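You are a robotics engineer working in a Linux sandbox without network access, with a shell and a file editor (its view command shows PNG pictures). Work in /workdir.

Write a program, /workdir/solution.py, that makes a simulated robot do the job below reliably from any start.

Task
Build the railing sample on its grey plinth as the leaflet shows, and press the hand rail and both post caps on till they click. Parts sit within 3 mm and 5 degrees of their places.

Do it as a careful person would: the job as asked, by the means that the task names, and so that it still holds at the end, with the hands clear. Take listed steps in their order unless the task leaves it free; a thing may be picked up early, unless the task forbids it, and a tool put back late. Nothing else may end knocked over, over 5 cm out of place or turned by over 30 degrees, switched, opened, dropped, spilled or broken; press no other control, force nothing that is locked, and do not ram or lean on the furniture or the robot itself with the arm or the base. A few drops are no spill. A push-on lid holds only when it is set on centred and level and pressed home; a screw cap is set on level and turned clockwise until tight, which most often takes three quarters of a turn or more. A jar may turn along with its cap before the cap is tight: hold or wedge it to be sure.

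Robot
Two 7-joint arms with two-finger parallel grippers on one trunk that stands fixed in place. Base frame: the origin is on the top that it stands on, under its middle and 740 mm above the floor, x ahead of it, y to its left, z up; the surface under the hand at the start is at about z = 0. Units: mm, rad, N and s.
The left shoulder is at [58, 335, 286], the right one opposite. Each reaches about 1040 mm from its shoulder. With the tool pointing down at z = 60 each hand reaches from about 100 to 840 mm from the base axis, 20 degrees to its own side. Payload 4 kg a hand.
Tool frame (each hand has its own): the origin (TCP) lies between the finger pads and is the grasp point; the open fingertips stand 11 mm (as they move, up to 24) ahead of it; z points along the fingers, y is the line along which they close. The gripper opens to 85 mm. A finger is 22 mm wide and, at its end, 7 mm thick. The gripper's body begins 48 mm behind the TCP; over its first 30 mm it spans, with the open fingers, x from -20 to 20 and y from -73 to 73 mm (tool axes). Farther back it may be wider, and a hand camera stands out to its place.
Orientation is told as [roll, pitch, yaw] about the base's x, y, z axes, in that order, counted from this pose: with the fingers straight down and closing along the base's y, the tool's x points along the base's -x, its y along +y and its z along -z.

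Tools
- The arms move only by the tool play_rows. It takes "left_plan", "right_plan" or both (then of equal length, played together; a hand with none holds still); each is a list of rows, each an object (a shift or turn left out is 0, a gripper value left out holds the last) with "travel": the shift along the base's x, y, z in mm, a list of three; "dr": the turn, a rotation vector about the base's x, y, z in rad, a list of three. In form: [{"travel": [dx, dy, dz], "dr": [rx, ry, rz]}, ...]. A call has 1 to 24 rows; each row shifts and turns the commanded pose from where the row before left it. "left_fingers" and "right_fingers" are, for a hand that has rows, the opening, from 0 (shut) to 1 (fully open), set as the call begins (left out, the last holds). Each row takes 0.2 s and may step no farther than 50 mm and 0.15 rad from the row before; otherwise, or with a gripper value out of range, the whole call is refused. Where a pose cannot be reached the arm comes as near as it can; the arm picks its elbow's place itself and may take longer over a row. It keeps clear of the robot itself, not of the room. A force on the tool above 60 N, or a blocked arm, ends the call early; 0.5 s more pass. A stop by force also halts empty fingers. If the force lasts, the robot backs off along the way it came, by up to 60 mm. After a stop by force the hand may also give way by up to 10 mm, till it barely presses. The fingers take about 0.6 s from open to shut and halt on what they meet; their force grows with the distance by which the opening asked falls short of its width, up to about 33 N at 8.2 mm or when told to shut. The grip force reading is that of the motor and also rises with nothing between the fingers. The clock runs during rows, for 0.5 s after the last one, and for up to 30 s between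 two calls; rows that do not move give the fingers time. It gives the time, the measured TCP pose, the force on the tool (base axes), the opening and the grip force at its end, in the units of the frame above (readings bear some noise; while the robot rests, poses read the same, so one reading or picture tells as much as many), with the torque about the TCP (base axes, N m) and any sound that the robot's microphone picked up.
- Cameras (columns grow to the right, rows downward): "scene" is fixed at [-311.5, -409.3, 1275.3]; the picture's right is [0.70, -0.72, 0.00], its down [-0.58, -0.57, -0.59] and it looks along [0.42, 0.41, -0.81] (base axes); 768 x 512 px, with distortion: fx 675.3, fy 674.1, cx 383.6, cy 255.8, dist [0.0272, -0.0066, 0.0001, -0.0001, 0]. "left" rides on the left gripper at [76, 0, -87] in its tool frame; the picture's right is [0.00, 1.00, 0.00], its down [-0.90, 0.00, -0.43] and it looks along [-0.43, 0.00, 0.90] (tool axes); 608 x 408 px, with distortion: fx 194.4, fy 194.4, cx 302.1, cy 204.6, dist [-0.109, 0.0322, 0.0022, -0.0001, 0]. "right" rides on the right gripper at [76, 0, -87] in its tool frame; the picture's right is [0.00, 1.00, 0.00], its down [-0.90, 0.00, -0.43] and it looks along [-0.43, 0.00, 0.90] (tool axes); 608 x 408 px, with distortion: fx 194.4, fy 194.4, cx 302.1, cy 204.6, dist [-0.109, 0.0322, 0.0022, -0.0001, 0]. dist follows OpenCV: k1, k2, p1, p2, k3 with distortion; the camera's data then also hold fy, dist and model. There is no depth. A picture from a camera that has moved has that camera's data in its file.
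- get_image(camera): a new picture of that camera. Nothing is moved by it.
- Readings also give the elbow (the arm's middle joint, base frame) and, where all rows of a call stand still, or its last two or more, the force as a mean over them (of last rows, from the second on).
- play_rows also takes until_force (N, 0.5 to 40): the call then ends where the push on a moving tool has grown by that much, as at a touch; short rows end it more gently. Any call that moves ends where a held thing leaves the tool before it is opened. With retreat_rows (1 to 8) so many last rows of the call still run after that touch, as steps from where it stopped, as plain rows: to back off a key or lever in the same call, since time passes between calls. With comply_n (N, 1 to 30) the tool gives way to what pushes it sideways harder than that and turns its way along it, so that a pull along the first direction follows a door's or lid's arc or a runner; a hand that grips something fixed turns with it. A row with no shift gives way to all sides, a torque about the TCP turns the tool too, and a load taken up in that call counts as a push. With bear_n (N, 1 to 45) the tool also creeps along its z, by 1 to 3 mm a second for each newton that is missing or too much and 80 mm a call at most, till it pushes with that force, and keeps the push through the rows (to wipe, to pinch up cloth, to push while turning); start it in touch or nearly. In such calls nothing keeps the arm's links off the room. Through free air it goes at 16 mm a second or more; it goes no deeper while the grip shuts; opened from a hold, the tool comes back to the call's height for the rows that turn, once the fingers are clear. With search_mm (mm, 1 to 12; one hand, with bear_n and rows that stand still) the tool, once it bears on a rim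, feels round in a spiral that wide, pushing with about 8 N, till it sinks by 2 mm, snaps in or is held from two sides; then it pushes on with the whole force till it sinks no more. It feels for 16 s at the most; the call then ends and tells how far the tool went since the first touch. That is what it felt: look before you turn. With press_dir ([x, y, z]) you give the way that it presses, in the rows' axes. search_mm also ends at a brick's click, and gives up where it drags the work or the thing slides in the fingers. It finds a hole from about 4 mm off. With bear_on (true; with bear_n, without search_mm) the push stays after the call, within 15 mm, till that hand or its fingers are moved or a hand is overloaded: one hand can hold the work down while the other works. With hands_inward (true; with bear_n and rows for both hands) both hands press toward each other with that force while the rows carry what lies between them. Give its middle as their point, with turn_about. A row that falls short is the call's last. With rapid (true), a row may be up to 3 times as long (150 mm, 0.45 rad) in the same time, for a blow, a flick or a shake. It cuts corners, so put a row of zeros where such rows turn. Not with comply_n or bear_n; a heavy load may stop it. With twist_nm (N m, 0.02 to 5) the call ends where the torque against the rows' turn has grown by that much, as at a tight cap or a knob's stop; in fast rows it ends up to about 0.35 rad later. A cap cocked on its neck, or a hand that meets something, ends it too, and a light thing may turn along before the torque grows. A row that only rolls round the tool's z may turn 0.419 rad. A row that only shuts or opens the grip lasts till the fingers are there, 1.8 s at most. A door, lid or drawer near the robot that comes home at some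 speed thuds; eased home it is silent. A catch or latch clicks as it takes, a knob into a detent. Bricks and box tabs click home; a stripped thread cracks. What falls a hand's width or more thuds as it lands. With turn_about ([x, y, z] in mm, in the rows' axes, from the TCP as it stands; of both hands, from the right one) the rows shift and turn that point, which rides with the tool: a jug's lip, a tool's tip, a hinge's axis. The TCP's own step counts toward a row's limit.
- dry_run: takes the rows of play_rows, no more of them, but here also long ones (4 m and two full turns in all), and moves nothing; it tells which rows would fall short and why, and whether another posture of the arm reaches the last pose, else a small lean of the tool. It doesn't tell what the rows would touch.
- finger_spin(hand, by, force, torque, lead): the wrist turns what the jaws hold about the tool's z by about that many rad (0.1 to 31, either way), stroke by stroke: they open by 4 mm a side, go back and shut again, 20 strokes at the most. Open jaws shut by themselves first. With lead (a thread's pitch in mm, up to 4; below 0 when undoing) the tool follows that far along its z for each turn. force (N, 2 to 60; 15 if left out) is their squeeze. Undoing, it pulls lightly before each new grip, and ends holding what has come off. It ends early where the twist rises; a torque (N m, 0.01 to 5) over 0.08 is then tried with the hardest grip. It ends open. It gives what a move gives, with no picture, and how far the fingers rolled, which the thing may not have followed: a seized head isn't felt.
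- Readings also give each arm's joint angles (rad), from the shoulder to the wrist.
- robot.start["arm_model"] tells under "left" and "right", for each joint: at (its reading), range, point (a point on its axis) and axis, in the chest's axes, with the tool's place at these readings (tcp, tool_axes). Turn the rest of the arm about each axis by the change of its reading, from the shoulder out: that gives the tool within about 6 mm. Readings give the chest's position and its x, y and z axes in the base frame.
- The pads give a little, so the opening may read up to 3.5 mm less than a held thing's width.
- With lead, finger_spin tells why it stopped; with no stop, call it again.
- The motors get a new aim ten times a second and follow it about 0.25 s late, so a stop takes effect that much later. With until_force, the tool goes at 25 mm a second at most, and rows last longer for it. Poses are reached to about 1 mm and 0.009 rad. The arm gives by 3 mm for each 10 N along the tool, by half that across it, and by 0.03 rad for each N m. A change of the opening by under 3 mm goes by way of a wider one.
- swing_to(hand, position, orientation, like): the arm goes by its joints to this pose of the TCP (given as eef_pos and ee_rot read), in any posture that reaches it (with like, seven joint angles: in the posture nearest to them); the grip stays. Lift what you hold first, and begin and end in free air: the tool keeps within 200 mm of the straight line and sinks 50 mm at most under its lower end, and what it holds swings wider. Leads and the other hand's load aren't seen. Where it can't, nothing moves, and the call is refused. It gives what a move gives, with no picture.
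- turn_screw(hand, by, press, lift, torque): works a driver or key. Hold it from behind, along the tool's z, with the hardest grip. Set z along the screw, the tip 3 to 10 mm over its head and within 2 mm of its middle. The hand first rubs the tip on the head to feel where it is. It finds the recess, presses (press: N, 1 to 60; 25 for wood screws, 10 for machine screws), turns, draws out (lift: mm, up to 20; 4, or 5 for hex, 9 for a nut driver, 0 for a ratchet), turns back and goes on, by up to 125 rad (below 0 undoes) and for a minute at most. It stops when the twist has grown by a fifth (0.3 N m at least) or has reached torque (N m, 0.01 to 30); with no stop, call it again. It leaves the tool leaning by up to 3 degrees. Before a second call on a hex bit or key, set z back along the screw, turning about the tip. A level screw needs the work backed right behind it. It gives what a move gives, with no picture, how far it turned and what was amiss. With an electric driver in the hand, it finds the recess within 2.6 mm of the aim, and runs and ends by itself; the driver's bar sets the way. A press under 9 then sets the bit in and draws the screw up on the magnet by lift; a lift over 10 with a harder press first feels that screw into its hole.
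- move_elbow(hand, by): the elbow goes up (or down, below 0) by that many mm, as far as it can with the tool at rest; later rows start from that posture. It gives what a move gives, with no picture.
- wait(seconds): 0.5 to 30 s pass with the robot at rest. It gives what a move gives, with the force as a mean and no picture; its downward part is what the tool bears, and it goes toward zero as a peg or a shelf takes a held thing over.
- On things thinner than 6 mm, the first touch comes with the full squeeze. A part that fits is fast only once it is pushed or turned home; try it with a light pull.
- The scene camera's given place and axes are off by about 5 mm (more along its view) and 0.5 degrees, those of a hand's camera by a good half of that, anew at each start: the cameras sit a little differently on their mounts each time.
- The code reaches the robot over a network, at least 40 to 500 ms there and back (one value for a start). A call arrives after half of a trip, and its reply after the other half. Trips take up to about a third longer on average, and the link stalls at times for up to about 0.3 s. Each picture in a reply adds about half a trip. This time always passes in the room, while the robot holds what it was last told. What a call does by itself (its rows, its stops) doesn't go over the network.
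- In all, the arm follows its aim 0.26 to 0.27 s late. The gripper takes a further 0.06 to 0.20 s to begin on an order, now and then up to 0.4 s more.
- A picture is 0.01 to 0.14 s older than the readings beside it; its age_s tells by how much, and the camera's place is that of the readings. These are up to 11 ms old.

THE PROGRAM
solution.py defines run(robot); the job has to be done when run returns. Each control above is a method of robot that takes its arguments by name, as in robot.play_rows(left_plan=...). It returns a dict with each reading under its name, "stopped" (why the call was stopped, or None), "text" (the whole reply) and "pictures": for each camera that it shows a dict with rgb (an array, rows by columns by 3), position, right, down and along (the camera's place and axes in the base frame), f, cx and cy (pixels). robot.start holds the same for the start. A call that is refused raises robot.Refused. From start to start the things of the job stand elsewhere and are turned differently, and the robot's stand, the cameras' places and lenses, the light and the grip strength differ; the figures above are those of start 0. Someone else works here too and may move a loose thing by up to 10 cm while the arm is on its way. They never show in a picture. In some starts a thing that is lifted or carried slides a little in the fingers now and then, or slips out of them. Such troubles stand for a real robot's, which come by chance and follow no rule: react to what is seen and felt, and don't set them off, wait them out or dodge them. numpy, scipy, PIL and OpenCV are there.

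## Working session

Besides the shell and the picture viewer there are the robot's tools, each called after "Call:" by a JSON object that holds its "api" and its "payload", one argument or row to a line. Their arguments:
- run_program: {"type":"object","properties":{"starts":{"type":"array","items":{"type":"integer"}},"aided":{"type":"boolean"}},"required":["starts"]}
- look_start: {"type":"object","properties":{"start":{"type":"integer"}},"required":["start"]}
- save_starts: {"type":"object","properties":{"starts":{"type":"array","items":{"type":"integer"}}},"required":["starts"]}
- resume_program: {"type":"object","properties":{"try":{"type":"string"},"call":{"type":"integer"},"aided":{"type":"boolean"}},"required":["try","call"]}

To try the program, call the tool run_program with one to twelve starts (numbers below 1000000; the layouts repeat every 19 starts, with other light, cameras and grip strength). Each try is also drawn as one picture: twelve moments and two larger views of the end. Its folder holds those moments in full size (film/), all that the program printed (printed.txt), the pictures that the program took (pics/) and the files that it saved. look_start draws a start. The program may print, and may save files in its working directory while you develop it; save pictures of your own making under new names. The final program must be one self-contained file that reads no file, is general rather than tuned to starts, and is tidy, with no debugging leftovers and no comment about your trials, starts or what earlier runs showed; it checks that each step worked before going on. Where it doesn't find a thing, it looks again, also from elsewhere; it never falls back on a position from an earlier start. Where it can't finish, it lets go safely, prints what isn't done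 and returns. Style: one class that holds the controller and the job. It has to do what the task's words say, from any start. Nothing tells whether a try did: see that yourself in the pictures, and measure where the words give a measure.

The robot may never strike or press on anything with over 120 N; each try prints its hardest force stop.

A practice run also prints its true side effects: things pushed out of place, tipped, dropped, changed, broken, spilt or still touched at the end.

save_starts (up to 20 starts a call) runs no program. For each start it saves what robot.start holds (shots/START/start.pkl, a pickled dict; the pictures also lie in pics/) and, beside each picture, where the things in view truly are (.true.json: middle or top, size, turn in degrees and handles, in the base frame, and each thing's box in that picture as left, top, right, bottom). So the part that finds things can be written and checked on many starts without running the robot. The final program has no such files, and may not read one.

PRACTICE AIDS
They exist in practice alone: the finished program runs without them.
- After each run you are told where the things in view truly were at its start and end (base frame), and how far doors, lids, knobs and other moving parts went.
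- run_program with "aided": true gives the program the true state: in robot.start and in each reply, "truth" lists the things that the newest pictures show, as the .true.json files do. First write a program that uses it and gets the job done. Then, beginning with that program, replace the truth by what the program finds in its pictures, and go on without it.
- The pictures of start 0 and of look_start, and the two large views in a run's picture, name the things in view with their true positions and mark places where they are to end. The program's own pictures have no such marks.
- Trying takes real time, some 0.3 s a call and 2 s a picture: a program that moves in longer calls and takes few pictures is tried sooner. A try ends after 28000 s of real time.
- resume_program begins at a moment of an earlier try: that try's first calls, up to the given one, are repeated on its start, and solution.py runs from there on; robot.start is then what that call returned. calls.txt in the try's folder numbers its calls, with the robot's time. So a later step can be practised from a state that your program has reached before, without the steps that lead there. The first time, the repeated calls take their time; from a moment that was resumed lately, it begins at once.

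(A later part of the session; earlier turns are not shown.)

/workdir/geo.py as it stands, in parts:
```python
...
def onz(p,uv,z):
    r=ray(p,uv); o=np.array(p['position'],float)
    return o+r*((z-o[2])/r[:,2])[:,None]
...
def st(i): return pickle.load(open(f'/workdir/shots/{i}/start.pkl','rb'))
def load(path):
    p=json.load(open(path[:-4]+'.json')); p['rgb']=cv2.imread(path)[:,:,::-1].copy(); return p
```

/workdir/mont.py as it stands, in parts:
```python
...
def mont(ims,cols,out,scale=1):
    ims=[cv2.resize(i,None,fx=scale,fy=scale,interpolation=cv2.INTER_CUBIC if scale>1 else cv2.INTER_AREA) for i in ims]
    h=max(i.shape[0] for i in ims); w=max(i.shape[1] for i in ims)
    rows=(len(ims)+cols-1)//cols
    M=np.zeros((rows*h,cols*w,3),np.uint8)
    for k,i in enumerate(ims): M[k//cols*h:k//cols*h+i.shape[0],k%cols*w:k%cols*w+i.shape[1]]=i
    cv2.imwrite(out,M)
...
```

```bash
cd /workdir && cat src/c_vision.py src/e_arm.py
```

```text
# ---------------------------------------------------------------------------- fitting models to pictures

def project(view, points):
    """Pixels of base-frame points, the points in the camera's frame, and which are in the picture."""
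    local = (points - view.camera[:3, 3]) @ view.camera[:3, :3]
    flat = local[..., :2] / np.maximum(local[..., 2:], 1.0)
    x, y = flat[..., 0], flat[..., 1]
    r2 = np.minimum(x * x + y * y, 9.0)
    k1, k2, p1, p2, k3 = view.dist
    gain = 1 + r2 * (k1 + r2 * (k2 + r2 * k3))
    bent = np.stack([x * gain + 2 * p1 * x * y + p2 * (r2 + 2 * x * x),
                     y * gain + 2 * p2 * x * y + p1 * (r2 + 2 * y * y)], -1)
    pixels = bent * view.focal + view.centre
    size = np.array(view.image.shape[1::-1])
    inside = (local[..., 2] > 20) & (pixels > 4).all(-1) & (pixels < size - 5).all(-1)
    return pixels, local, inside


def look_up(image, pixels):
    """Interpolated picture values at an array of pixels."""
    shape = pixels.shape[:-1]
    count = int(np.prod(shape))
    grid = np.zeros((count // 1024 + 1, 1024, 2), np.float32)
    grid.reshape(-1, 2)[:count] = pixels.reshape(-1, 2)
    values = cv2.remap(image, grid, None, cv2.INTER_LINEAR, borderMode=cv2.BORDER_REPLICATE)
    return values.reshape((-1,) + image.shape[2:])[:count].reshape(shape + image.shape[2:])


def placed_boxes(boxes, at):
    """Rows of (middle, half sizes, axes) for a model's boxes at a pose."""
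    return np.c_[apply(at, boxes[:, :3]), boxes[:, 3:6], np.tile(at[:3, :3].ravel(), (len(boxes), 1))]


def hidden(eye, points, boxes):
    """Which points lie behind one of the boxes as seen from the eye."""
    rays = points - eye
    lengths = np.linalg.norm(rays, axis=1)
    rays = rays / lengths[:, None]
    middle = unit(rays.mean(0))
    to_box = boxes[:, :3] - eye
    distance = np.linalg.norm(to_box, axis=1)
    radius = np.linalg.norm(boxes[:, 3:6], axis=1)
    spread = math.acos(min(1.0, (rays @ middle).min())) + np.arcsin(np.minimum(radius / distance, 1))
    near = (np.arccos(np.clip(unit(to_box) @ middle, -1, 1)) < spread) | (distance < radius)
    boxes = boxes[near & (distance - radius < lengths.max())]
    axes = boxes[:, 6:].reshape(-1, 3, 3)
    origin = np.einsum("bi,bij->bj", eye - boxes[:, :3], axes)[:, None]
    rate = 1 / (rays @ axes + 1e-9)
    half = np.maximum(boxes[:, None, 3:6] - 0.15, 0.01) * np.abs(rate)
    enter = (-origin * rate - half).max(-1)
    leave = (-origin * rate + half).min(-1)
    return ((enter < leave) & (leave > 0) & (enter < lengths - 0.8)).any(0)


def visible_edges(view, thing, boxes):
    """The model's edge points that the view should show, with their normals in the picture."""
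    shape, axes, eye = thing.shape, thing.pose[:3, :3], view.camera[:3, 3]
    to_eye = unit(apply(inverse(thing.pose), eye) - shape.points)
    facing = np.einsum("nfk,nk->nf", shape.normals, to_eye)
    outline = facing[:, 0] * facing[:, 1] < 0
    keep = np.flatnonzero(outline | (~shape.smooth & (facing.min(1) > 0)))
    points = apply(thing.pose, shape.points[keep])
    pixels, local, seen = project(view, points)
    if seen.any():
        seen[seen] = ~hidden(eye, points[seen], np.vstack([boxes, view.own_boxes]))
    keep, points, pixels, local = keep[seen], points[seen], pixels[seen], local[seen]
    slopes = np.stack([project(view, points + 0.1 * step)[0] - pixels for step in np.eye(3)], -1) * 10
    along = np.einsum("nij,nj->ni", slopes, shape.tangents[keep] @ axes.T)
    normals = unit(along[:, ::-1] * [1, -1])
    length = np.linalg.norm(along, axis=1) * shape.lengths[keep]
    return SimpleNamespace(index=keep, points=points, pixels=pixels, normals=normals, outline=outline[keep],
                           gradient=np.einsum("ni,nij->nj", normals, slopes),
                           weight=np.minimum(length / 4, 1.0), range=local[:, 2])


def match_edges(view, edges, reach):
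    """For each edge point the offset along its normal to the picture's edge, and that edge's strength."""
    steps = np.arange(-reach - 1.5, reach + 1.6, 0.5)
    line = edges.pixels[:, None] + edges.normals[:, None] * steps[:, None]
    side = edges.normals[:, None, ::-1] * [1.3, -1.3]
    profile = sum(look_up(view.image, line + k * side) for k in (-1, 0, 1)) / 3
    change = np.linalg.norm(profile[:, 3:] - profile[:, :-3], axis=-1) / 1.5
    places = (steps[3:] + steps[:-3]) / 2
    inner = change[:, 1:-1]
    peak = (inner >= change[:, :-2]) & (inner > change[:, 2:])
    merit = peak * np.sqrt(inner) * np.exp(-0.5 * (places[1:-1] / (0.7 * reach)) ** 2)
    best, rows = merit.argmax(1) + 1, np.arange(len(change))
    before, top, after = (change[rows, best + k] for k in (-1, 0, 1))
    fine = 0.25 * (before - after) / np.minimum(before - 2 * top + after, -1e-6)
    return places[best] + np.clip(fine, -0.5, 0.5), top * peak[rows, best - 1]


def edge_weights(edges, offset, strength, reach):
    """Trust in each match: low for faint edges, far ones, and ones that crowd another model edge."""
    apart = edges.pixels[None] - edges.pixels[:, None]
    across = np.abs(np.einsum("ijk,ik->ij", apart, edges.normals))
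    along = np.abs(np.einsum("ijk,ik->ij", apart, edges.normals[:, ::-1] * [1, -1]))
    rival = (across > 0.7) & (across < 3) & (along < 3) & (np.abs(edges.normals @ edges.normals.T) > 0.9)
    return (edges.weight * np.clip((strength - 1.5) / 8, 0, 1) * np.where(rival.any(1), 0.3, 1.0)
            / (1 + (offset / (0.3 * reach)) ** 2) ** 2)


def refine(things, views, others=(), reaches=(6, 4, 2.5, 2), mounts=None, jitter=(0.3, 0.001)):
    """Fit the things' poses to the views.

    thing.doubt holds the prior's deviations: three of shift and three of turn, along thing.doubt_axes.
    Each view may be off by the jitter.  With mounts, the cameras' seats on the hands are fitted too.
    """
    size = 6 * (len(things) + len(views) + len(HANDS))
    prior = np.zeros((size, size))
    for i, thing in enumerate(things):
        axes = np.kron(np.eye(2), thing.doubt_axes)
        prior[6 * i:6 * i + 6, 6 * i:6 * i + 6] = axes @ np.diag(np.power(thing.doubt, -2.0)) @ axes.T
    seat = (4.0, 0.01) if mounts else (1e-3, 1e-5)
    rest = np.r_[np.tile(np.repeat(jitter, 3), len(views)), np.tile(np.repeat(seat, 3), len(HANDS))]
    prior[6 * len(things):, 6 * len(things):] = np.diag(rest ** -2.0)
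    total = np.zeros(size)
    first = [view.camera for view in views]
    for reach in reaches:
        boxes = np.vstack([placed_boxes(t.shape.boxes, t.pose) for t in (*things, *others)])
        normal, pull = prior.copy(), -prior @ total
        for j, view in enumerate(views):
            for i, thing in enumerate(things):
                edges = visible_edges(view, thing, boxes)
                if len(edges.points) < 4:
                    continue
                span = max(2.0, reach * min(1.0, 200 / edges.range.mean()))
                offset, strength = match_edges(view, edges, span)
                weight = edge_weights(edges, offset, strength, span) * 2
                grad, axes = edges.gradient, view.camera[:3, :3]
                by_camera = -np.c_[grad @ axes, np.cross(edges.points - view.camera[:3, 3], grad) @ axes]
                rows = np.c_[grad, np.cross(edges.points - thing.pose[:3, 3], grad), by_camera, by_camera]
                slots = [i, len(things) + j, len(things) + len(views) + (view.hand == "right")]
                at = (6 * np.array(slots)[:, None] + np.arange(6)).ravel()
                normal[np.ix_(at, at)] += rows.T @ (rows * weight[:, None])
                pull[at] += rows.T @ (weight * offset)
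        step = np.linalg.solve(normal, pull)
        total += step
        for thing, move in zip(things, step.reshape(-1, 6)):
            thing.pose = nudged(thing.pose, move[:3], move[3:])
        shifts = [pose(move[:3], turn(move[3:])) for move in total.reshape(-1, 6)[len(things):]]
        seats = dict(zip(HANDS, shifts[len(views):]))
        for view, camera, shift in zip(views, first, shifts):
            view.camera = camera @ seats.get(view.hand, np.eye(4)) @ shift
    for view, camera in zip(views, first):
        view.camera = camera @ seats.get(view.hand, np.eye(4))
    for hand in mounts or ():
        mounts[hand] = mounts[hand] @ seats[hand]
    return total.reshape(-1, 6)


# ---------------------------------------------------------------------------- the robot's shape and reach

UPPER_ARM, FOREARM, WRIST = 420.8, 314.4, 309.5
JOINT_SIGNS = {"left": np.array([-1, 1, 1, 1, 1, 1, 1]), "right": np.array([1, 1, -1, 1, -1, 1, -1])}
FLANGE = np.diag([-1.0, -1.0, 1.0])
HAND_BOXES = np.array([slab(-145, -78, 38, 45), slab(-120, -70, 21, 20, at=(79, 0)),
                       slab(-145, -95, 25, 15, at=(55, 0)), slab(-180, -138, 25, 48, at=(62, 0)),
                       slab(-WRIST - 45, -140, 42, 46)])


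def beam(a, b, radius):
    """A box round the line from a to b."""
    along = unit(np.subtract(b, a))
    across = unit(np.cross(along, UP + [0.001, 0, 0]))
    axes = np.c_[across, np.cross(along, across), along]
    return np.r_[np.add(a, b) / 2, radius, radius, np.linalg.norm(np.subtract(b, a)) / 2, axes.ravel()]


def column(x, y, z0, z1, radius):
    """Three boxes that together fill an upright cylinder."""
    return np.vstack([placed_boxes(np.array([slab(z0, z1, radius * 0.93, radius * 0.54)]), pose((x, y, 0), yaw=yaw))
                      for yaw in (0, math.pi / 3, -math.pi / 3)])


MAST = np.vstack([column(0, 0, 0, 100, 50), beam((0, 0, 110), (-165, -10, 745), 22),
                  placed_boxes(np.array([slab(90, 125, 95, 26, at=(-18, 0)), slab(740, 950, 110, at=(-120, 0))]),
                               np.eye(4))])


def arm_angles(shoulder, tool):
    """The joint angles for a tool pose with the elbow at its highest, or None where there is no good posture."""
    x, y, z = tool[:3, 3] - WRIST * tool[:3, 2] - shoulder
    span = math.sqrt(x * x + y * y + z * z)
    if not 251 < span < 728 or math.hypot(x, y) < 120:
        return None
    heading = math.atan2(y, x)
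    bend = math.acos((span ** 2 - UPPER_ARM ** 2 - FOREARM ** 2) / (2 * UPPER_ARM * FOREARM))
    lift = math.atan2(math.hypot(x, y), z) - math.atan2(FOREARM * math.sin(bend), UPPER_ARM + FOREARM * math.cos(bend))
    m = (turn((0, 0, heading)) @ turn((0, lift + bend, 0))).T @ tool[:3, :3] @ FLANGE
    angles = np.array([heading, lift, 0, bend, math.atan2(m[1, 2], m[0, 2]), math.acos(min(1.0, max(-1.0, m[2, 2]))),
                       math.atan2(m[2, 1], -m[2, 0])])
    fine = abs(heading) < 2.9 and abs(angles[4]) < 2.4 and 0.1 < angles[5] < 1.95 and abs(angles[6]) < 2.9
    return angles if fine else None


def arm_frames(shoulder, angles):
    """The elbow, the wrist and the tool's pose at these joint angles."""
    axes, place, stops = np.eye(3), shoulder, []
    for i, angle in enumerate(angles):
        axes = axes @ turn((0, angle, 0) if i % 2 else (0, 0, angle))
        if i % 2:
            place = place + axes[:, 2] * (UPPER_ARM, FOREARM, WRIST)[i // 2]
            stops.append(place)
    return stops[0], stops[1], pose(place, axes @ FLANGE)


def arm_boxes(shoulder, angles):
    """The upper arm and the forearm, with room for the elbow to wander."""
    elbow, wrist, _ = arm_frames(shoulder, angles)
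    return np.array([beam(shoulder + 0.2 * (elbow - shoulder), elbow + 0.1 * (elbow - shoulder), 58),
                     beam(elbow, wrist + 0.12 * (wrist - elbow), 52)])


def clearance(first, second, enough=30.0):
    """The smallest gap between two sets of boxes, below zero where they overlap, at most `enough`."""
    def extent(boxes):
        return np.einsum("nij,nj->ni", np.abs(boxes[:, 6:].reshape(-1, 3, 3)), boxes[:, 3:6])

    if not len(first) or not len(second):
        return enough
    near = (np.abs(first[:, None, :3] - second[:, :3]) < extent(first)[:, None] + extent(second) + enough).all(-1)
    if not near.any():
        return enough
    i, j = np.nonzero(near)
    a, b = first[i], second[j]
    axes_a, axes_b = a[:, 6:].reshape(-1, 3, 3), b[:, 6:].reshape(-1, 3, 3)
    rows_a, rows_b = axes_a.transpose(0, 2, 1), axes_b.transpose(0, 2, 1)
    crossed = np.cross(rows_a[:, :, None], rows_b[:, None]).reshape(-1, 9, 3)
    crossed = np.where(np.linalg.norm(crossed, axis=-1, keepdims=True) > 1e-3, unit(crossed), rows_a[:, :1])
    tests = np.concatenate([rows_a, rows_b, crossed], 1)
    gaps = (np.abs(tests @ (b - a)[:, :3, None]) - np.abs(tests @ axes_a) @ a[:, 3:6, None]
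            - np.abs(tests @ axes_b) @ b[:, 3:6, None])
    return min(enough, float(gaps.max(1).min()))
```

```bash
cd /workdir && cat devshapes.py geo.py mont.py ex2.py
```

```text
# parametric shapes for measuring
exec(open('/workdir/src/a_head.py').read()); exec(open('/workdir/src/b_shapes.py').read()); exec(open('/workdir/src/c_vision.py').read())
import geo,glob,json
np.set_printoptions(precision=2,suppress=True,linewidth=200)
D=dict(sk_o=28,sk_i=23,sk_h=18,bl_o=11,bl_h=24,bl_r=4.3,sl_o=22,sl_i=19,sl_h=190,li_o=22,li_0=10,li_1=34,li_b=13,li_h=41,
 cap_o=27,cap_1=10,cap_h=22,cap_t=4,pl_l=200,pl_w=45,pl_h=26,st_x=150,st_o=18,st_1=90,st_t=15,st_h=96,co=22,co_h=28,pin_x=50,pin_r=3,pin_h=36,
 br_l=127,br_w=14,br_h=27,br_r=8,pitch=30,tr_l=127,tr_w=14,tr_h=18,tr_r=7.5,hr_l=127,hr_w=19,hr_h=20,ba_r=7,ba_c=6,ba_t=4.5,ba_h=126,ra_l=126,ra_w=24,ra_h=28)
D.update(b0=20,b1=24,b2=38,b3=136,b4=140,b5=152,bx=36,by=18,bi=15,li_p=17,hr_0=10,co0=22,pin_t=2,hr_ll=111,hr_lw=18)
def shapes(D):
    d=SimpleNamespace(**D); S={}
    S['skirt']=(block(0,d.sk_h,d.sk_o)+block(0,d.sk_h,d.sk_i,hole=True),tube_walls(d.sk_h,d.sk_o,d.sk_i),4)
    S['block']=(block(0,d.bl_h,d.bl_o)+bore(0,d.bl_h,d.bl_r),[slab(0,d.bl_h,d.bl_o)],3)
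    S['sleeve']=(block(0,d.sl_h,d.sl_o)+block(0,d.sl_h,d.sl_i,hole=True,rings=(1,)),tube_walls(d.sl_h,d.sl_o,d.sl_i),5)
    for z0,z1,z2 in((d.b0,d.b1,d.b2),(d.b3,d.b4,d.b5)):
        cx=(d.bx+22)/2; hx=(d.bx-22)/2
        S['sleeve'][0].extend(block(z0,z1,hx,d.by,at=(cx,0),rings=(0,))); S['sleeve'][1].append(slab(z0,z1,hx,d.by,at=(cx,0)))
        S['sleeve'][0].extend(block(z0,z1,hx,d.bi,at=(cx,0),rings=(1,),upright=False))
        for s in(-1,1):
            S['sleeve'][0].extend(block(z1,z2,hx,(d.by-d.bi)/2,at=(cx,s*(d.by+d.bi)/2),rings=(1,))); S['sleeve'][1].append(slab(z1,z2,hx,(d.by-d.bi)/2,at=(cx,s*(d.by+d.bi)/2)))
    S['light']=(block(0,d.li_0,d.li_p,rings=(0,))+block(d.li_0,d.li_1,d.li_o)+block(d.li_1,d.li_h,d.li_b),[slab(d.li_0,d.li_1,d.li_o),slab(d.li_1,d.li_h,d.li_b)],4)
    S['cap']=(loft([(0,d.cap_o,d.cap_o),(d.cap_1,d.cap_o,d.cap_o),(d.cap_h,d.cap_t,d.cap_t)]),[slab(0,d.cap_1,d.cap_o)],4)
    e=block(0,d.pl_h,d.pl_l,d.pl_w); b=[slab(0,d.pl_h,d.pl_l,d.pl_w)]
    for s in(-1,1):
        e+=loft([(d.co_h,d.st_o,d.st_o),(d.st_1,d.st_o,d.st_o),(d.st_h,d.st_t,d.st_t)],at=(s*d.st_x,0))+loft([(d.pl_h,d.co0,d.co0),(d.co_h,d.co,d.co)],at=(s*d.st_x,0),upright=False)+loft([(d.pl_h,d.pin_r,d.pin_r),(d.pin_h-2,d.pin_r,d.pin_r),(d.pin_h,d.pin_t,d.pin_t)],at=(s*d.pin_x,0),sides=12)
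        b+=[slab(d.pl_h,d.st_1,d.st_o,at=(s*d.st_x,0)),slab(d.st_1,d.st_h,d.st_t,at=(s*d.st_x,0))]
    S['plinth']=(e,b,6)
    S['bottom']=(block(0,d.br_h,d.br_l,d.br_w)+sum([bore(0,d.br_h,d.br_r,k*d.pitch) for k in range(-3,4)],[]),[slab(0,d.br_h,d.br_l,d.br_w)],6)
    S['top']=(block(0,d.tr_h,d.tr_l,d.tr_w)+sum([bore(0,d.tr_h,d.tr_r,k*d.pitch) for k in range(-3,4)],[]),[slab(0,d.tr_h,d.tr_l,d.tr_w)],6)
    S['hand']=(block(d.hr_0,d.hr_h,d.hr_l,d.hr_w)+block(0,d.hr_0,d.hr_ll,d.hr_lw,rings=(0,)),[slab(d.hr_0,d.hr_h,d.hr_l,d.hr_w),slab(0,d.hr_0,d.hr_ll,d.hr_lw)],6)
    S['baluster']=(loft([(20,d.ba_r,d.ba_r),(d.ba_h-d.ba_c,d.ba_r,d.ba_r),(d.ba_h,d.ba_t,d.ba_t)],sides=16,rings=(1,2)),[slab(0,d.ba_h-d.ba_c,5)],6)
    S['rack']=(block(0,d.ra_h,d.ra_l,d.ra_w),[slab(0,d.ra_h,d.ra_l,d.ra_w)],6)
    return S
SH={k:make_shape(*v) for k,v in shapes(D).items()}
def mkview(path,opening=85):
    p=geo.load(path); hand='left' if 'left' in path else 'right' if 'right' in path else None
    cam=pose(p['position'],geo.Rm(p))
    al=np.array([-math.sin(0.445),0,math.cos(0.445)]); mount=pose([76.3,0,-87.2],np.c_[[0,1,0],np.cross(al,[0,1,0]),al])
    tool=cam@inverse(mount)
    return SimpleNamespace(path=path,hand=hand,camera=cam,given=cam,tool=tool,image=p['rgb'].astype(np.float32),dist=p['dist'],focal=np.array([p['f'],p['fy']]),centre=np.array([p['cx'],p['cy']]),own_boxes=placed_boxes(finger_boxes(opening),tool))
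def thing(kind,x,y,yaw,z=0): return SimpleNamespace(kind=kind,shape=SH[kind],pose=pose((x,y,z),yaw=math.radians(yaw)),doubt=np.array([20,20,.01,1e-4,1e-4,.3]),doubt_axes=np.eye(3))
def draw(view,things,sc=3,crop=None):
    im=cv2.resize(view.image[:,:,::-1].clip(0,255).astype(np.uint8),None,fx=sc,fy=sc,interpolation=cv2.INTER_CUBIC)
    boxes=np.vstack([placed_boxes(t.shape.boxes,t.pose) for t in things])
    for t in things:
        e=visible_edges(view,t,boxes)
        for u in e.pixels: cv2.circle(im,tuple(((u+.5)*sc*16-8).astype(int)),16,(0,0,255),-1,cv2.LINE_AA,4)
    if crop: im=im[crop[1]*sc:crop[3]*sc,crop[0]*sc:crop[2]*sc]
    return im
def pts_fixed(edges,base_edges,spacing):
    out=[]
    for (a,b,*_),(a0,b0,*_) in zip(edges,base_edges):
        L=np.linalg.norm(b0-a0); c=max(1,round(L/spacing)); trim=min(1.0,L/4)
        for s in trim+(np.arange(c)+.5)/c*(L-2*trim): out.append(a+(b-a)*s/L)
    return np.array(out)
def fitdims(T,V,names,reaches,allT=None,free=()):
    for reach in reaches:
        S0=shapes(D)
        for k in S0: SH[k]=make_shape(*S0[k])
        for t in (allT or T): t.shape=SH[t.kind]
        kinds={t.kind for t in T}; dP={k:[] for k in kinds}
        for n in names:
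            S1=shapes({**D,n:D[n]+.01})
            for k in kinds: dP[k].append((pts_fixed(S1[k][0],S0[k][0],S0[k][2])-SH[k].points)/.01)
        N=len(names)+6*len(T); A=np.eye(N)*1e-1; b=np.zeros(N)
        for i,t in enumerate(T):
            o=len(names)+6*i; A[o:o+6,o:o+6]=np.diag(t.doubt**-2.)
        boxes=np.vstack([placed_boxes(t.shape.boxes,t.pose) for t in (allT or T)])
        for v in V:
            for i,t in enumerate(T):
                e=visible_edges(v,t,boxes)
                if len(e.points)<4 or e.range.min()>330: continue
                off,st=match_edges(v,e,reach); w=edge_weights(e,off,st,reach)
                J=np.zeros((len(off),N)); gl=e.gradient@t.pose[:3,:3]
                for j in range(len(names)): J[:,j]=(dP[t.kind][j][e.index]*gl).sum(1)
                o=len(names)+6*i; J[:,o:o+6]=np.c_[e.gradient,np.cross(e.points-t.pose[:3,3],e.gradient)]
                A+=J.T@(J*w[:,None]); b+=J.T@(w*off)
        x=np.linalg.solve(A,b)
        for j,n in enumerate(names): D[n]+=x[j]
        for i,t in enumerate(T):
            m=x[len(names)+6*i:][:6]; t.pose=nudged(t.pose,m[:3],m[3:])
    sd=np.sqrt(np.diag(np.linalg.inv(A)))
    print(' '.join(f'{n}={D[n]:.2f}({s:.2f})' for n,s in zip(names,sd)))
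import numpy as np, cv2, json, pickle
def Kd(p):
    return np.array([[p['f'],0,p['cx']],[0,p.get('fy',p['f']),p['cy']],[0,0,1.]]), np.array(p['dist'],float)
def Rm(p):
    R=np.array([p['right'],p['down'],p['along']],float).T
    u,s,vt=np.linalg.svd(R); return u@vt
def ray(p,uv):
    K,d=Kd(p)
    n=cv2.undistortPointsIter(np.array(uv,float).reshape(-1,1,2),K,d,None,None,(3,50,1e-9)).reshape(-1,2)
    return np.c_[n,np.ones(len(n))]@Rm(p).T
def onz(p,uv,z):
    r=ray(p,uv); o=np.array(p['position'],float)
    return o+r*((z-o[2])/r[:,2])[:,None]
def proj(p,P):
    K,d=Kd(p); c=(np.array(P,float).reshape(-1,3)-np.array(p['position']))@Rm(p)
    return cv2.projectPoints(c,np.zeros(3),np.zeros(3),K,d)[0].reshape(-1,2)
def tri(obs):
    A=np.zeros((3,3));b=np.zeros(3)
    for p,uv in obs:
        r=ray(p,uv)[0]; r/=np.linalg.norm(r); M=np.eye(3)-np.outer(r,r); A+=M; b+=M@np.array(p['position'])
    return np.linalg.solve(A,b)
def st(i): return pickle.load(open(f'/workdir/shots/{i}/start.pkl','rb'))
def load(path):
    p=json.load(open(path[:-4]+'.json')); p['rgb']=cv2.imread(path)[:,:,::-1].copy(); return p
import sys,cv2,numpy as np
def mont(ims,cols,out,scale=1):
    ims=[cv2.resize(i,None,fx=scale,fy=scale,interpolation=cv2.INTER_CUBIC if scale>1 else cv2.INTER_AREA) for i in ims]
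    h=max(i.shape[0] for i in ims); w=max(i.shape[1] for i in ims)
    rows=(len(ims)+cols-1)//cols
    M=np.zeros((rows*h,cols*w,3),np.uint8)
    for k,i in enumerate(ims): M[k//cols*h:k//cols*h+i.shape[0],k%cols*w:k%cols*w+i.shape[1]]=i
    cv2.imwrite(out,M)
if __name__=='__main__':
    mont([cv2.imread(f) for f in sys.argv[3:]],int(sys.argv[1]),'/workdir/v/m.png',float(sys.argv[2]))
import sys; sys.path.insert(0,'/workdir')
from devshapes import *
exec(open('/workdir/src/e_arm.py').read())
import pickle
D2,P=pickle.load(open('/workdir/m2.pkl','rb')); D.update(D2)
for k,s in shapes(D).items(): SH[k]=make_shape(*s)
B=[placed_boxes(SH[k].boxes if k!='sleeve' else np.array([slab(0,190,29,22,at=(7,0))]),p) for k,p in P]
B+=[placed_boxes(np.array([slab(-100,0,2000),slab(0,1500,2000,50,at=(0,680)),slab(0,1500,50,2000,at=(850,0)),slab(0,25,130,25,at=(365,526))]),np.eye(4)),MAST,
  placed_boxes(np.array([slab(0,310,30,225,at=(30,0))]),pose((533,405,0),turn((0,0.5,0))))]
B=np.vstack(B)
SHO={'left':np.array([60,330,285.7]),'right':np.array([60,-330,285.7])}
al=np.array([-math.sin(0.445),0,math.cos(0.445)]); MOUNT=pose([76.3,0,-87.2],np.c_[[0,1,0],np.cross(al,[0,1,0]),al])
def boxes(h,q): return np.vstack([placed_boxes(np.vstack([HAND_BOXES,finger_boxes(85)]),arm_frames(SHO[h],q)[2]),arm_boxes(SHO[h],q)])
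def free(h,q0,q1,m=8): return min(clearance(boxes(h,q0+(q1-q0)*s),B) for s in np.linspace(0,1,25))>m
def view(h,p,az,el,dist):
    best=None
    for dd in range(0,120,8):
      for up in (35,25,15,5,-3):
        d=np.array([math.cos(az)*math.cos(el),math.sin(az)*math.cos(el),math.sin(el)]); c=np.array(p)+d*(dist+dd)
        tilt=math.pi/2-el+math.radians(up)-0.445
        t=pose((0,0,0),turn(UP*(az+math.pi))@turn((0,-tilt,0))@DOWN_AXES); t[:3,3]=c-t[:3,:3]@MOUNT[:3,3]
        q=arm_angles(SHO[h],t); hi=nudged(t,(0,0,max(0,290-t[2,3]))); qh=arm_angles(SHO[h],hi)
        if q is not None and qh is not None and free(h,q,qh): return t,q,hi,qh,dd,up
r=math.radians
plan=[('left',(535,-66,140),r(67),r(15),100),('left',(535,-66,30),r(67),r(35),110),('left',(535,-66,130),r(30),r(35),110),
('left',(386,65,32),r(10),r(50),80),('left',(386,-30,30),r(150),r(35),100),('left',(220,186,10),r(-20),r(35),100),('left',(253,-2,15),r(60),r(35),100),
('left',(262,590,10),r(-60),r(45),100),('left',(400,505,10),r(-110),r(70),120),('left',(330,550,10),r(-30),r(55),120),('left',(468,462,10),r(200),r(55),120),('left',(280,400,10),r(-70),r(45),100),
('right',(361,-294,30),r(-100),r(35),130),('right',(361,-294,120),r(-100),r(20),100),('right',(625,-199,140),r(-94),r(15),100),('right',(625,-199,30),r(-94),r(35),100),('right',(625,-199,30),r(-50),r(35),100)]
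VS=[(a[0],view(*a)) for a in plan]

def run(robot):
    def sw(h,t,q):
        e=Rotation.from_matrix(t[:3,:3]@DOWN_AXES).as_euler('xyz')
        try: o=robot.swing_to(hand=h,position=t[:3,3].tolist(),orientation=e.tolist(),like=(q*JOINT_SIGNS[h]).tolist()); print(o['clock'],o['stopped'],(np.array(o[h+'_joint angles'])*JOINT_SIGNS[h]-q))
        except robot.Refused as e: print(e); return False
        return True
    def dz(h,z):
        n=int(abs(z)//40)+1; o=robot.play_rows(**{h+'_plan':[{'travel':[0,0,z/n]}]*n}); print('  rows',o['stopped'],o[h+'_joint angles'])
    def home(h,y):
        t=pose((350,y,350),turn(UP*1.5)@DOWN_AXES); sw(h,t,arm_angles(SHO[h],t))
    home('right',-560); last='left'
    for h,v in VS:
        if v is None: continue
        if h!=last: home('left',330)
        last=h
        t,q,hi,qh,*_=v
        if not sw(h,hi,qh): continue
        dz(h,t[2,3]-hi[2,3]); robot.get_image(camera=h); dz(h,hi[2,3]-t[2,3])
```

View /workdir/start0/pics/000_scene.png

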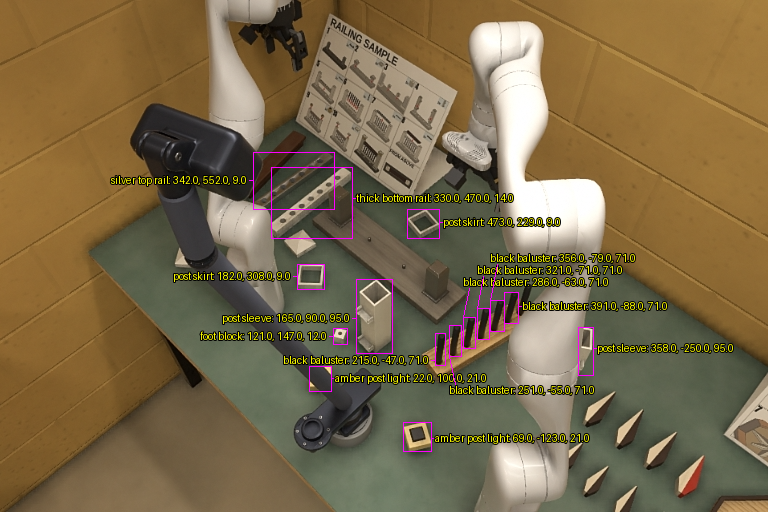

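```bash
cd /workdir && python -c "
import cv2
from mont import mont
ims=[cv2.imread(f'shots/{i}/pics/000_scene.png') for i in range(12)]
print([i.shape for i in ims][:2])
mont(ims,3,'v/m.png',0.8)
" ; ls shots/0 shots/0/pics; ls runs/003_start3/pics | wc -l; python -c "
import json;d=json.load(open('/workdir/shots/0/pics/000_scene.true.json'));print(json.dumps(d)[:1500])"
```

```text
[(512, 768, 3), (512, 768, 3)]
shots/0:
pics
start.pkl

shots/0/pics:
000_left.json
000_left.png
000_left.true.json
000_right.json
000_right.png
000_right.true.json
000_scene.json
000_scene.png
000_scene.true.json
70
{"time_s": 0.0, "things": [{"name": "post skirt", "centre": [182.0, 308.0, 9.0], "size": [56.0, 56.0, 18.0], "yaw": 42.0, "tilt": 0, "foot_top_z": [0.0, 18.0], "box": [297, 264, 324, 289]}, {"name": "post sleeve", "centre": [165.0, 90.0, 95.0], "size": [58.0, 44.0, 190.0], "yaw": 176.0, "tilt": 0, "foot_top_z": [0.0, 190.0], "box": [356, 279, 392, 353]}, {"name": "foot block", "centre": [115.0, 452.0, 12.0], "size": [22.0, 22.0, 24.0], "yaw": 115.0, "tilt": 0, "foot_top_z": [0.0, 24.0]}, {"name": "amber post light", "centre": [69.0, -123.0, 21.0], "size": [44.0, 44.0, 41.0], "yaw": 148.0, "tilt": 0, "foot_top_z": [0.0, 41.0], "box": [403, 422, 431, 451]}, {"name": "post skirt", "centre": [473.0, 229.0, 9.0], "size": [56.0, 56.0, 18.0], "yaw": -13.0, "tilt": 0, "foot_top_z": [0.0, 18.0], "box": [407, 209, 439, 238]}, {"name": "post sleeve", "centre": [358.0, -250.0, 95.0], "size": [58.0, 44.0, 190.0], "yaw": -148.0, "tilt": 0, "foot_top_z": [0.0, 190.0], "box": [578, 327, 593, 375]}, {"name": "foot block", "centre": [121.0, 147.0, 12.0], "size": [22.0, 22.0, 24.0], "yaw": 117.0, "tilt": 0, "foot_top_z": [0.0, 24.0], "box": [333, 328, 347, 344]}, {"name": "amber post light", "centre":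 [22.0, 100.0, 21.0], "size": [44.0, 44.0, 41.0], "yaw": 137.0, "tilt": 0, "foot_top_z": [0.0, 41.0], "box": [309, 366, 331, 391]}, {"name": "thick bottom rail", "centre": [330.0, 470.0, 14.0], "size": [254.0, 28.0, 27.0], "yaw": 2.0, "tilt": 0, "foot_top_z": [0.0, 27.0], "box": [271, 167, 352, 238
```

View /workdir/v/m.png

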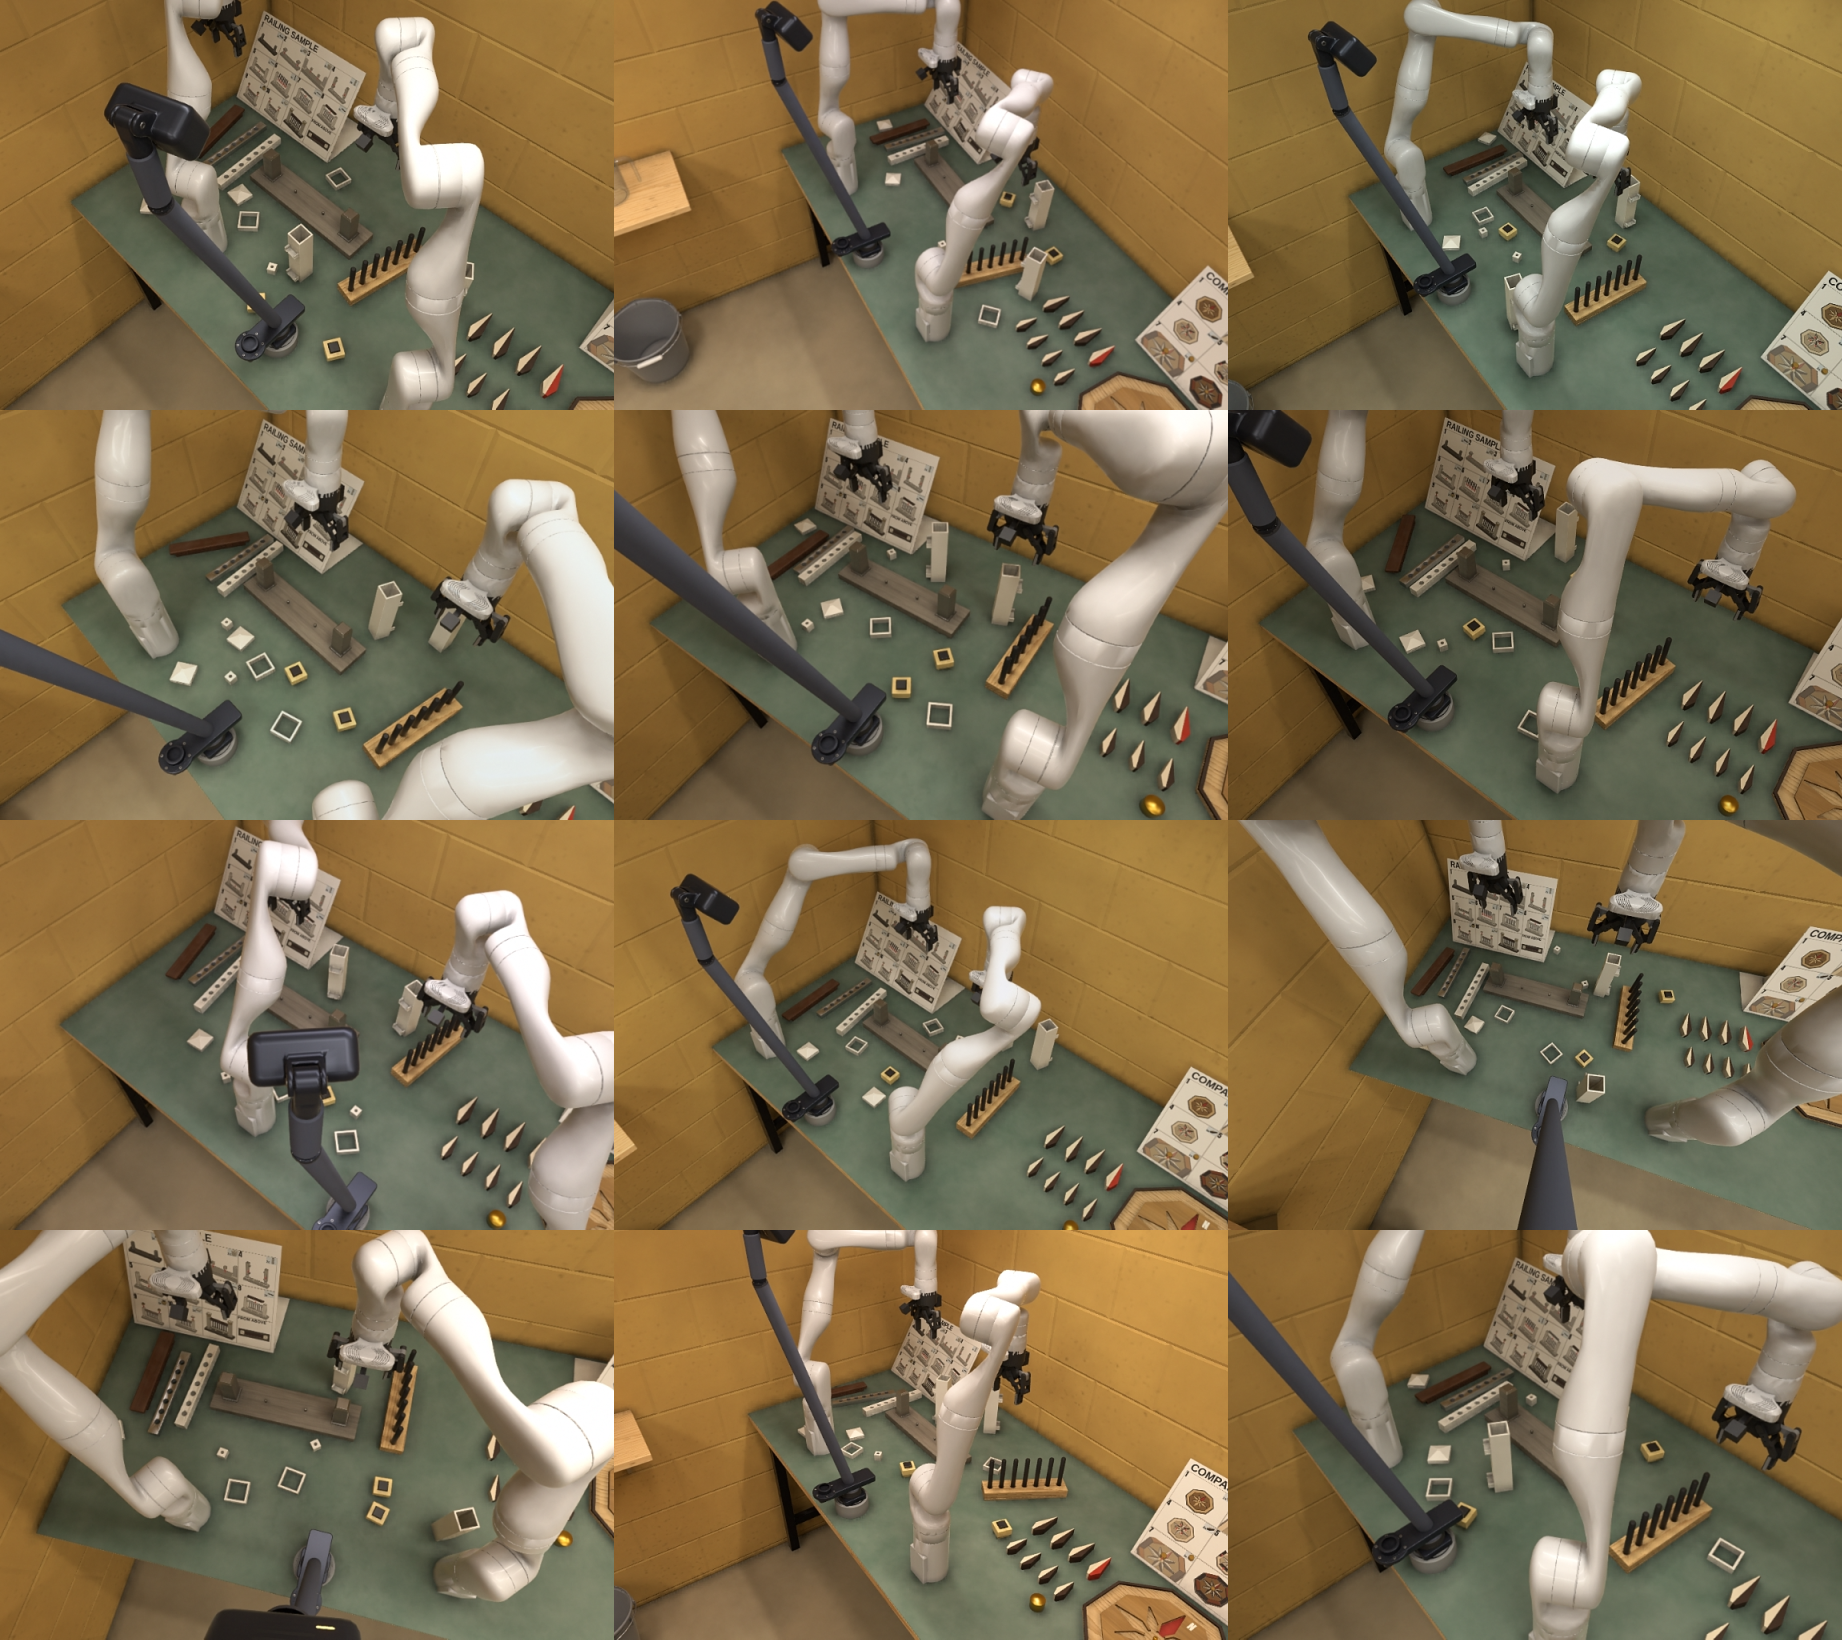

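```bash
cd /workdir && cat > t1.py <<'E'
from devshapes import *
for i in range(19):
    s=geo.st(i); T=json.load(open(f'shots/{i}/pics/000_scene.true.json'))['things']
    P=[]
    for c,p in s['pictures'].items():
        im=cv2.GaussianBlur(p['rgb'].astype(np.float32),(0,0),1.2)+4
        r,g,b=im.transpose(2,0,1)
        m=(g>1.03*r)&(g>1.03*b)&(g>30)
        m=cv2.erode(m.astype(np.uint8),np.ones((3,3)))
        v,u=np.nonzero(m); q=geo.onz(p,np.c_[u,v][::3],0); q=q[np.linalg.norm(q-p['position'],axis=1)<(2200 if c=='scene' else 800)]
        P.append((c,len(q),np.percentile(q[:,0],99.9).round(),np.percentile(q[:,1],99.9).round()) if len(q) else (c,0))
    br=[t for t in T if 'bottom' in t['name']]
    print(i,np.round(s['left_eef_pos']),np.round(s['right_eef_pos']),np.abs(s['left_ee_rot']).max(),br[0]['centre'][:2] if br else None,' '.join(f'{p[0]}:{p[2]:.0f},{p[3]:.0f}' for p in P if p[1]))
print(s.keys()); print(s['text'][:600] if 'text' in s else '')
E
python t1.py
```

```text
0 [419. 621. 313.] [375.  24. 365.] 0.0 [330.0, 470.0] scene:692,724 right:680,636 left:679,735
1 [400. 228. 362.] [ 438. -139.  295.] 0.002 [384.0, 367.0] scene:723,602 right:735,381 left:725,618
2 [436. 144. 305.] [ 429. -164.  326.] 0.0 [392.0, 336.0] scene:756,588 right:737,470 left:735,577
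3 [445. 116. 294.] [ 485. -245.  269.] 0.0 [403.0, 360.0] scene:720,615 right:727,345 left:729,624
4 [447. 309. 266.] [ 445. -115.  279.] 0.002 [388.0, 442.0] scene:741,668 right:739,458 left:735,684
5 [453.  80. 303.] [ 461. -456.  297.] 0.002 [376.0, 309.0] scene:748,587 right:735,209 left:733,577
6 [474. 569. 284.] [374.  37. 350.] 0.0 [335.0, 717.0] scene:715,986 right:716,676 left:742,984
7 [538.  78. 320.] [ 461. -288.  319.] 0.002 [383.0, 220.0] scene:756,472 right:738,383 left:730,479
8 [452. 302. 316.] [374. -39. 346.] 0.004 [332.0, 410.0] scene:756,687 right:728,491 left:734,677
9 [425. 339. 356.] [376.  -7. 340.] 0.0 [395.0, 423.0] scene:726,653 right:734,657 left:731,681
10 [463. 285. 352.] [ 426. -173.  345.] 0.002 [407.0, 425.0] scene:739,560 right:733,401 left:669,403
11 [458.  44. 361.] [ 490. -361.  269.] 0.002 [352.0, 324.0] scene:755,584 right:720,196 left:728,579
12 [406. 478. 364.] [376.  26. 265.] 0.0 [353.0, 573.0] scene:684,692 right:680,664 left:678,830
13 [474. 526. 284.] [374.  38. 282.] 0.0 [340.0, 791.0] scene:689,1026 right:677,708 left:690,1029
14 [510. 379. 305.] [450. -93. 319.] 0.0 [263.0, 360.0] scene:685,615 right:684,497 left:686,631
15 [399. 229. 330.] [369. -74. 336.] 0.0 [387.0, 409.0] scene:718,672 right:731,529 left:735,675
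16 [460.  -4. 367.] [ 259. -762.  258.] 0.0 [330.0, 173.0] scene:687,437 right:664,-96 left:682,434
17 [378. 503. 324.] [375.  23. 365.] 0.0 [368.0, 715.0] scene:743,967 right:728,679 left:724,976
18 [443. 124. 297.] [ 463. -285.  265.] 0.002 [326.0, 304.0] scene:737,532 right:727,331 left:723,579
dict_keys(['stopped', 'text', 'clock', 'left_eef_pos', 'left_ee_rot', 'left_contact_force', 'left_ft_torque', 'left_width', 'left_grip_force', 'left_joint angles', 'left_elbow', 'right_eef_pos', 'right_ee_rot', 'right_contact_force', 'right_ft_torque', 'right_width', 'right_grip_force', 'right_joint angles', 'right_elbow', 'chest position', 'chest axes', 'pictures', 'arm_model'])
clock: 0.0
left_eef_pos: [442.7, 123.7, 297.1]
left_ee_rot: [0.0, 0.0, 0.002]
left_contact_force: [-0.3, -0.3, 0.2]
left_ft_torque: [0.01, 0.0, 0.05]
left_width: 85.6
left_grip_force: 0.0
left_joint angles: [0.12, 0.365, -0.532, 1.496, 0.188, 1.332, 2.471]
left_elbow: [206.5, 317.9, 682.8]
right_eef_pos: [462.7, -285.3, 265.1]
right_ee_rot: [0.0, 0.0, 0.0]
right_contact_force: [0.3, -0.5, 0.7]
right_ft_torque: [0.01, -0.01, 0.0]
right_width: 85.2
right_grip_force: 0.1
right_joint angles: [-0.73, 0.716, -1.484, 1.651, 0.719, 1.452, 2.314]
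right_elbow: [254.8, -519.2, 607.8]
chest position: [0.1
```

```bash
cd /workdir && python -c "
import cv2,glob
from mont import mont
fs=sorted(glob.glob('runs/006_start3/pics/*.png'))
print(len(fs),fs[:4])
mont([cv2.imread(f) for f in ['shots/3/pics/000_left.png','shots/3/pics/000_right.png','shots/16/pics/000_left.png','shots/16/pics/000_right.png','shots/8/pics/000_left.png','shots/8/pics/000_right.png']],2,'v/m.png',1)
"
```

```text
17 ['runs/006_start3/pics/000_left.png', 'runs/006_start3/pics/000_right.png', 'runs/006_start3/pics/000_scene.png', 'runs/006_start3/pics/006_left.png']
```

View /workdir/v/m.png

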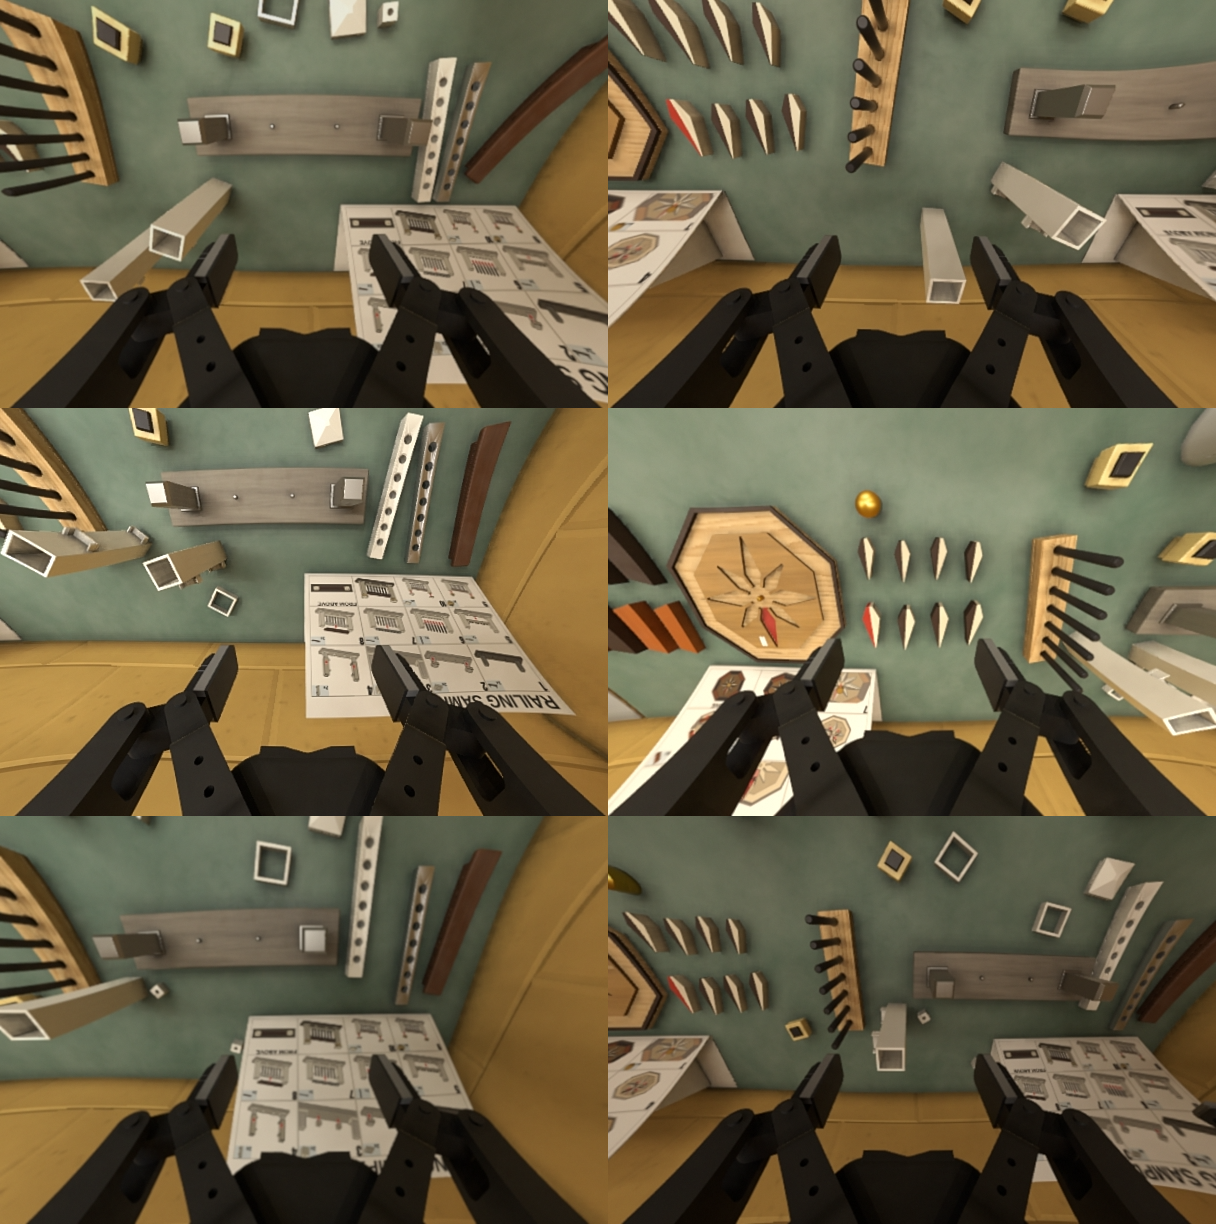

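```bash
cd /workdir && python -c "
import geo,numpy as np
np.set_printoptions(precision=1,suppress=True)
p=geo.load('shots/3/pics/000_left.png'); print(geo.onz(p,[[280,268],[160,266],[341,205],[496,202],[336,270]],0))
p=geo.load('shots/3/pics/000_right.png'); print(geo.onz(p,[[280,266],[502,193],[520,193],[478,262]],0))
p=geo.load('shots/16/pics/000_left.png'); print(geo.onz(p,[[260,642-408],[305,574-408],[487,573-408]],0))
import json
for t in json.load(open('shots/8/pics/000_scene.true.json'))['things'][:10]: print(t['name'],t['centre'],t['yaw'])
p=geo.load('shots/8/pics/000_left.png'); print(geo.onz(p,[[248,1016-816],[450,1014-816],[200,1090-816]],0))
"; python -c "
import cv2
from mont import mont
a=cv2.imread('/workdir/shots/3/pics/000_right.png')[150:408,400:608]
b=cv2.imread('/workdir/shots/3/pics/000_scene.png')[0:258,230:500]
c=cv2.imread('/workdir/shots/9/pics/000_scene.png')[0:258,130:400]
mont([a,b,c],3,'/workdir/v/m.png',2.2)"
```

```text
[[ 733.8   59.     0. ]
 [ 736.9 -274.1    0. ]
 [ 551.5  201.7    0. ]
 [ 542.4  573.4    0. ]
 [ 741.3  206.     0. ]]
[[ 743.  -298.2    0. ]
 [ 549.5  185.5    0. ]
 [ 549.1  226.5    0. ]
 [ 742.4  212.1    0. ]]
[[ 691.6 -122.5   -0. ]
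 [ 498.3    2.6    0. ]
 [ 486.4  467.2    0. ]]
post skirt [267.0, 254.0, 9.0] 80.0
post sleeve [74.0, -88.0, 95.0] 10.0
foot block [627.0, 148.0, 12.0] 160.0
amber post light [181.0, -64.0, 21.0] 147.0
post skirt [170.0, 45.0, 9.0] 56.0
post sleeve [479.0, -74.0, 95.0] -91.0
foot block [485.0, -4.0, 12.0] 123.0
amber post light [515.0, -311.0, 21.0] -165.0
thick bottom rail [332.0, 410.0, 14.0] -1.0
silver top rail [393.0, 518.0, 9.0] 1.0
[[555.6 178.6   0. ]
 [550.  657.9   0. ]
 [789.6   6.   -0. ]]
```

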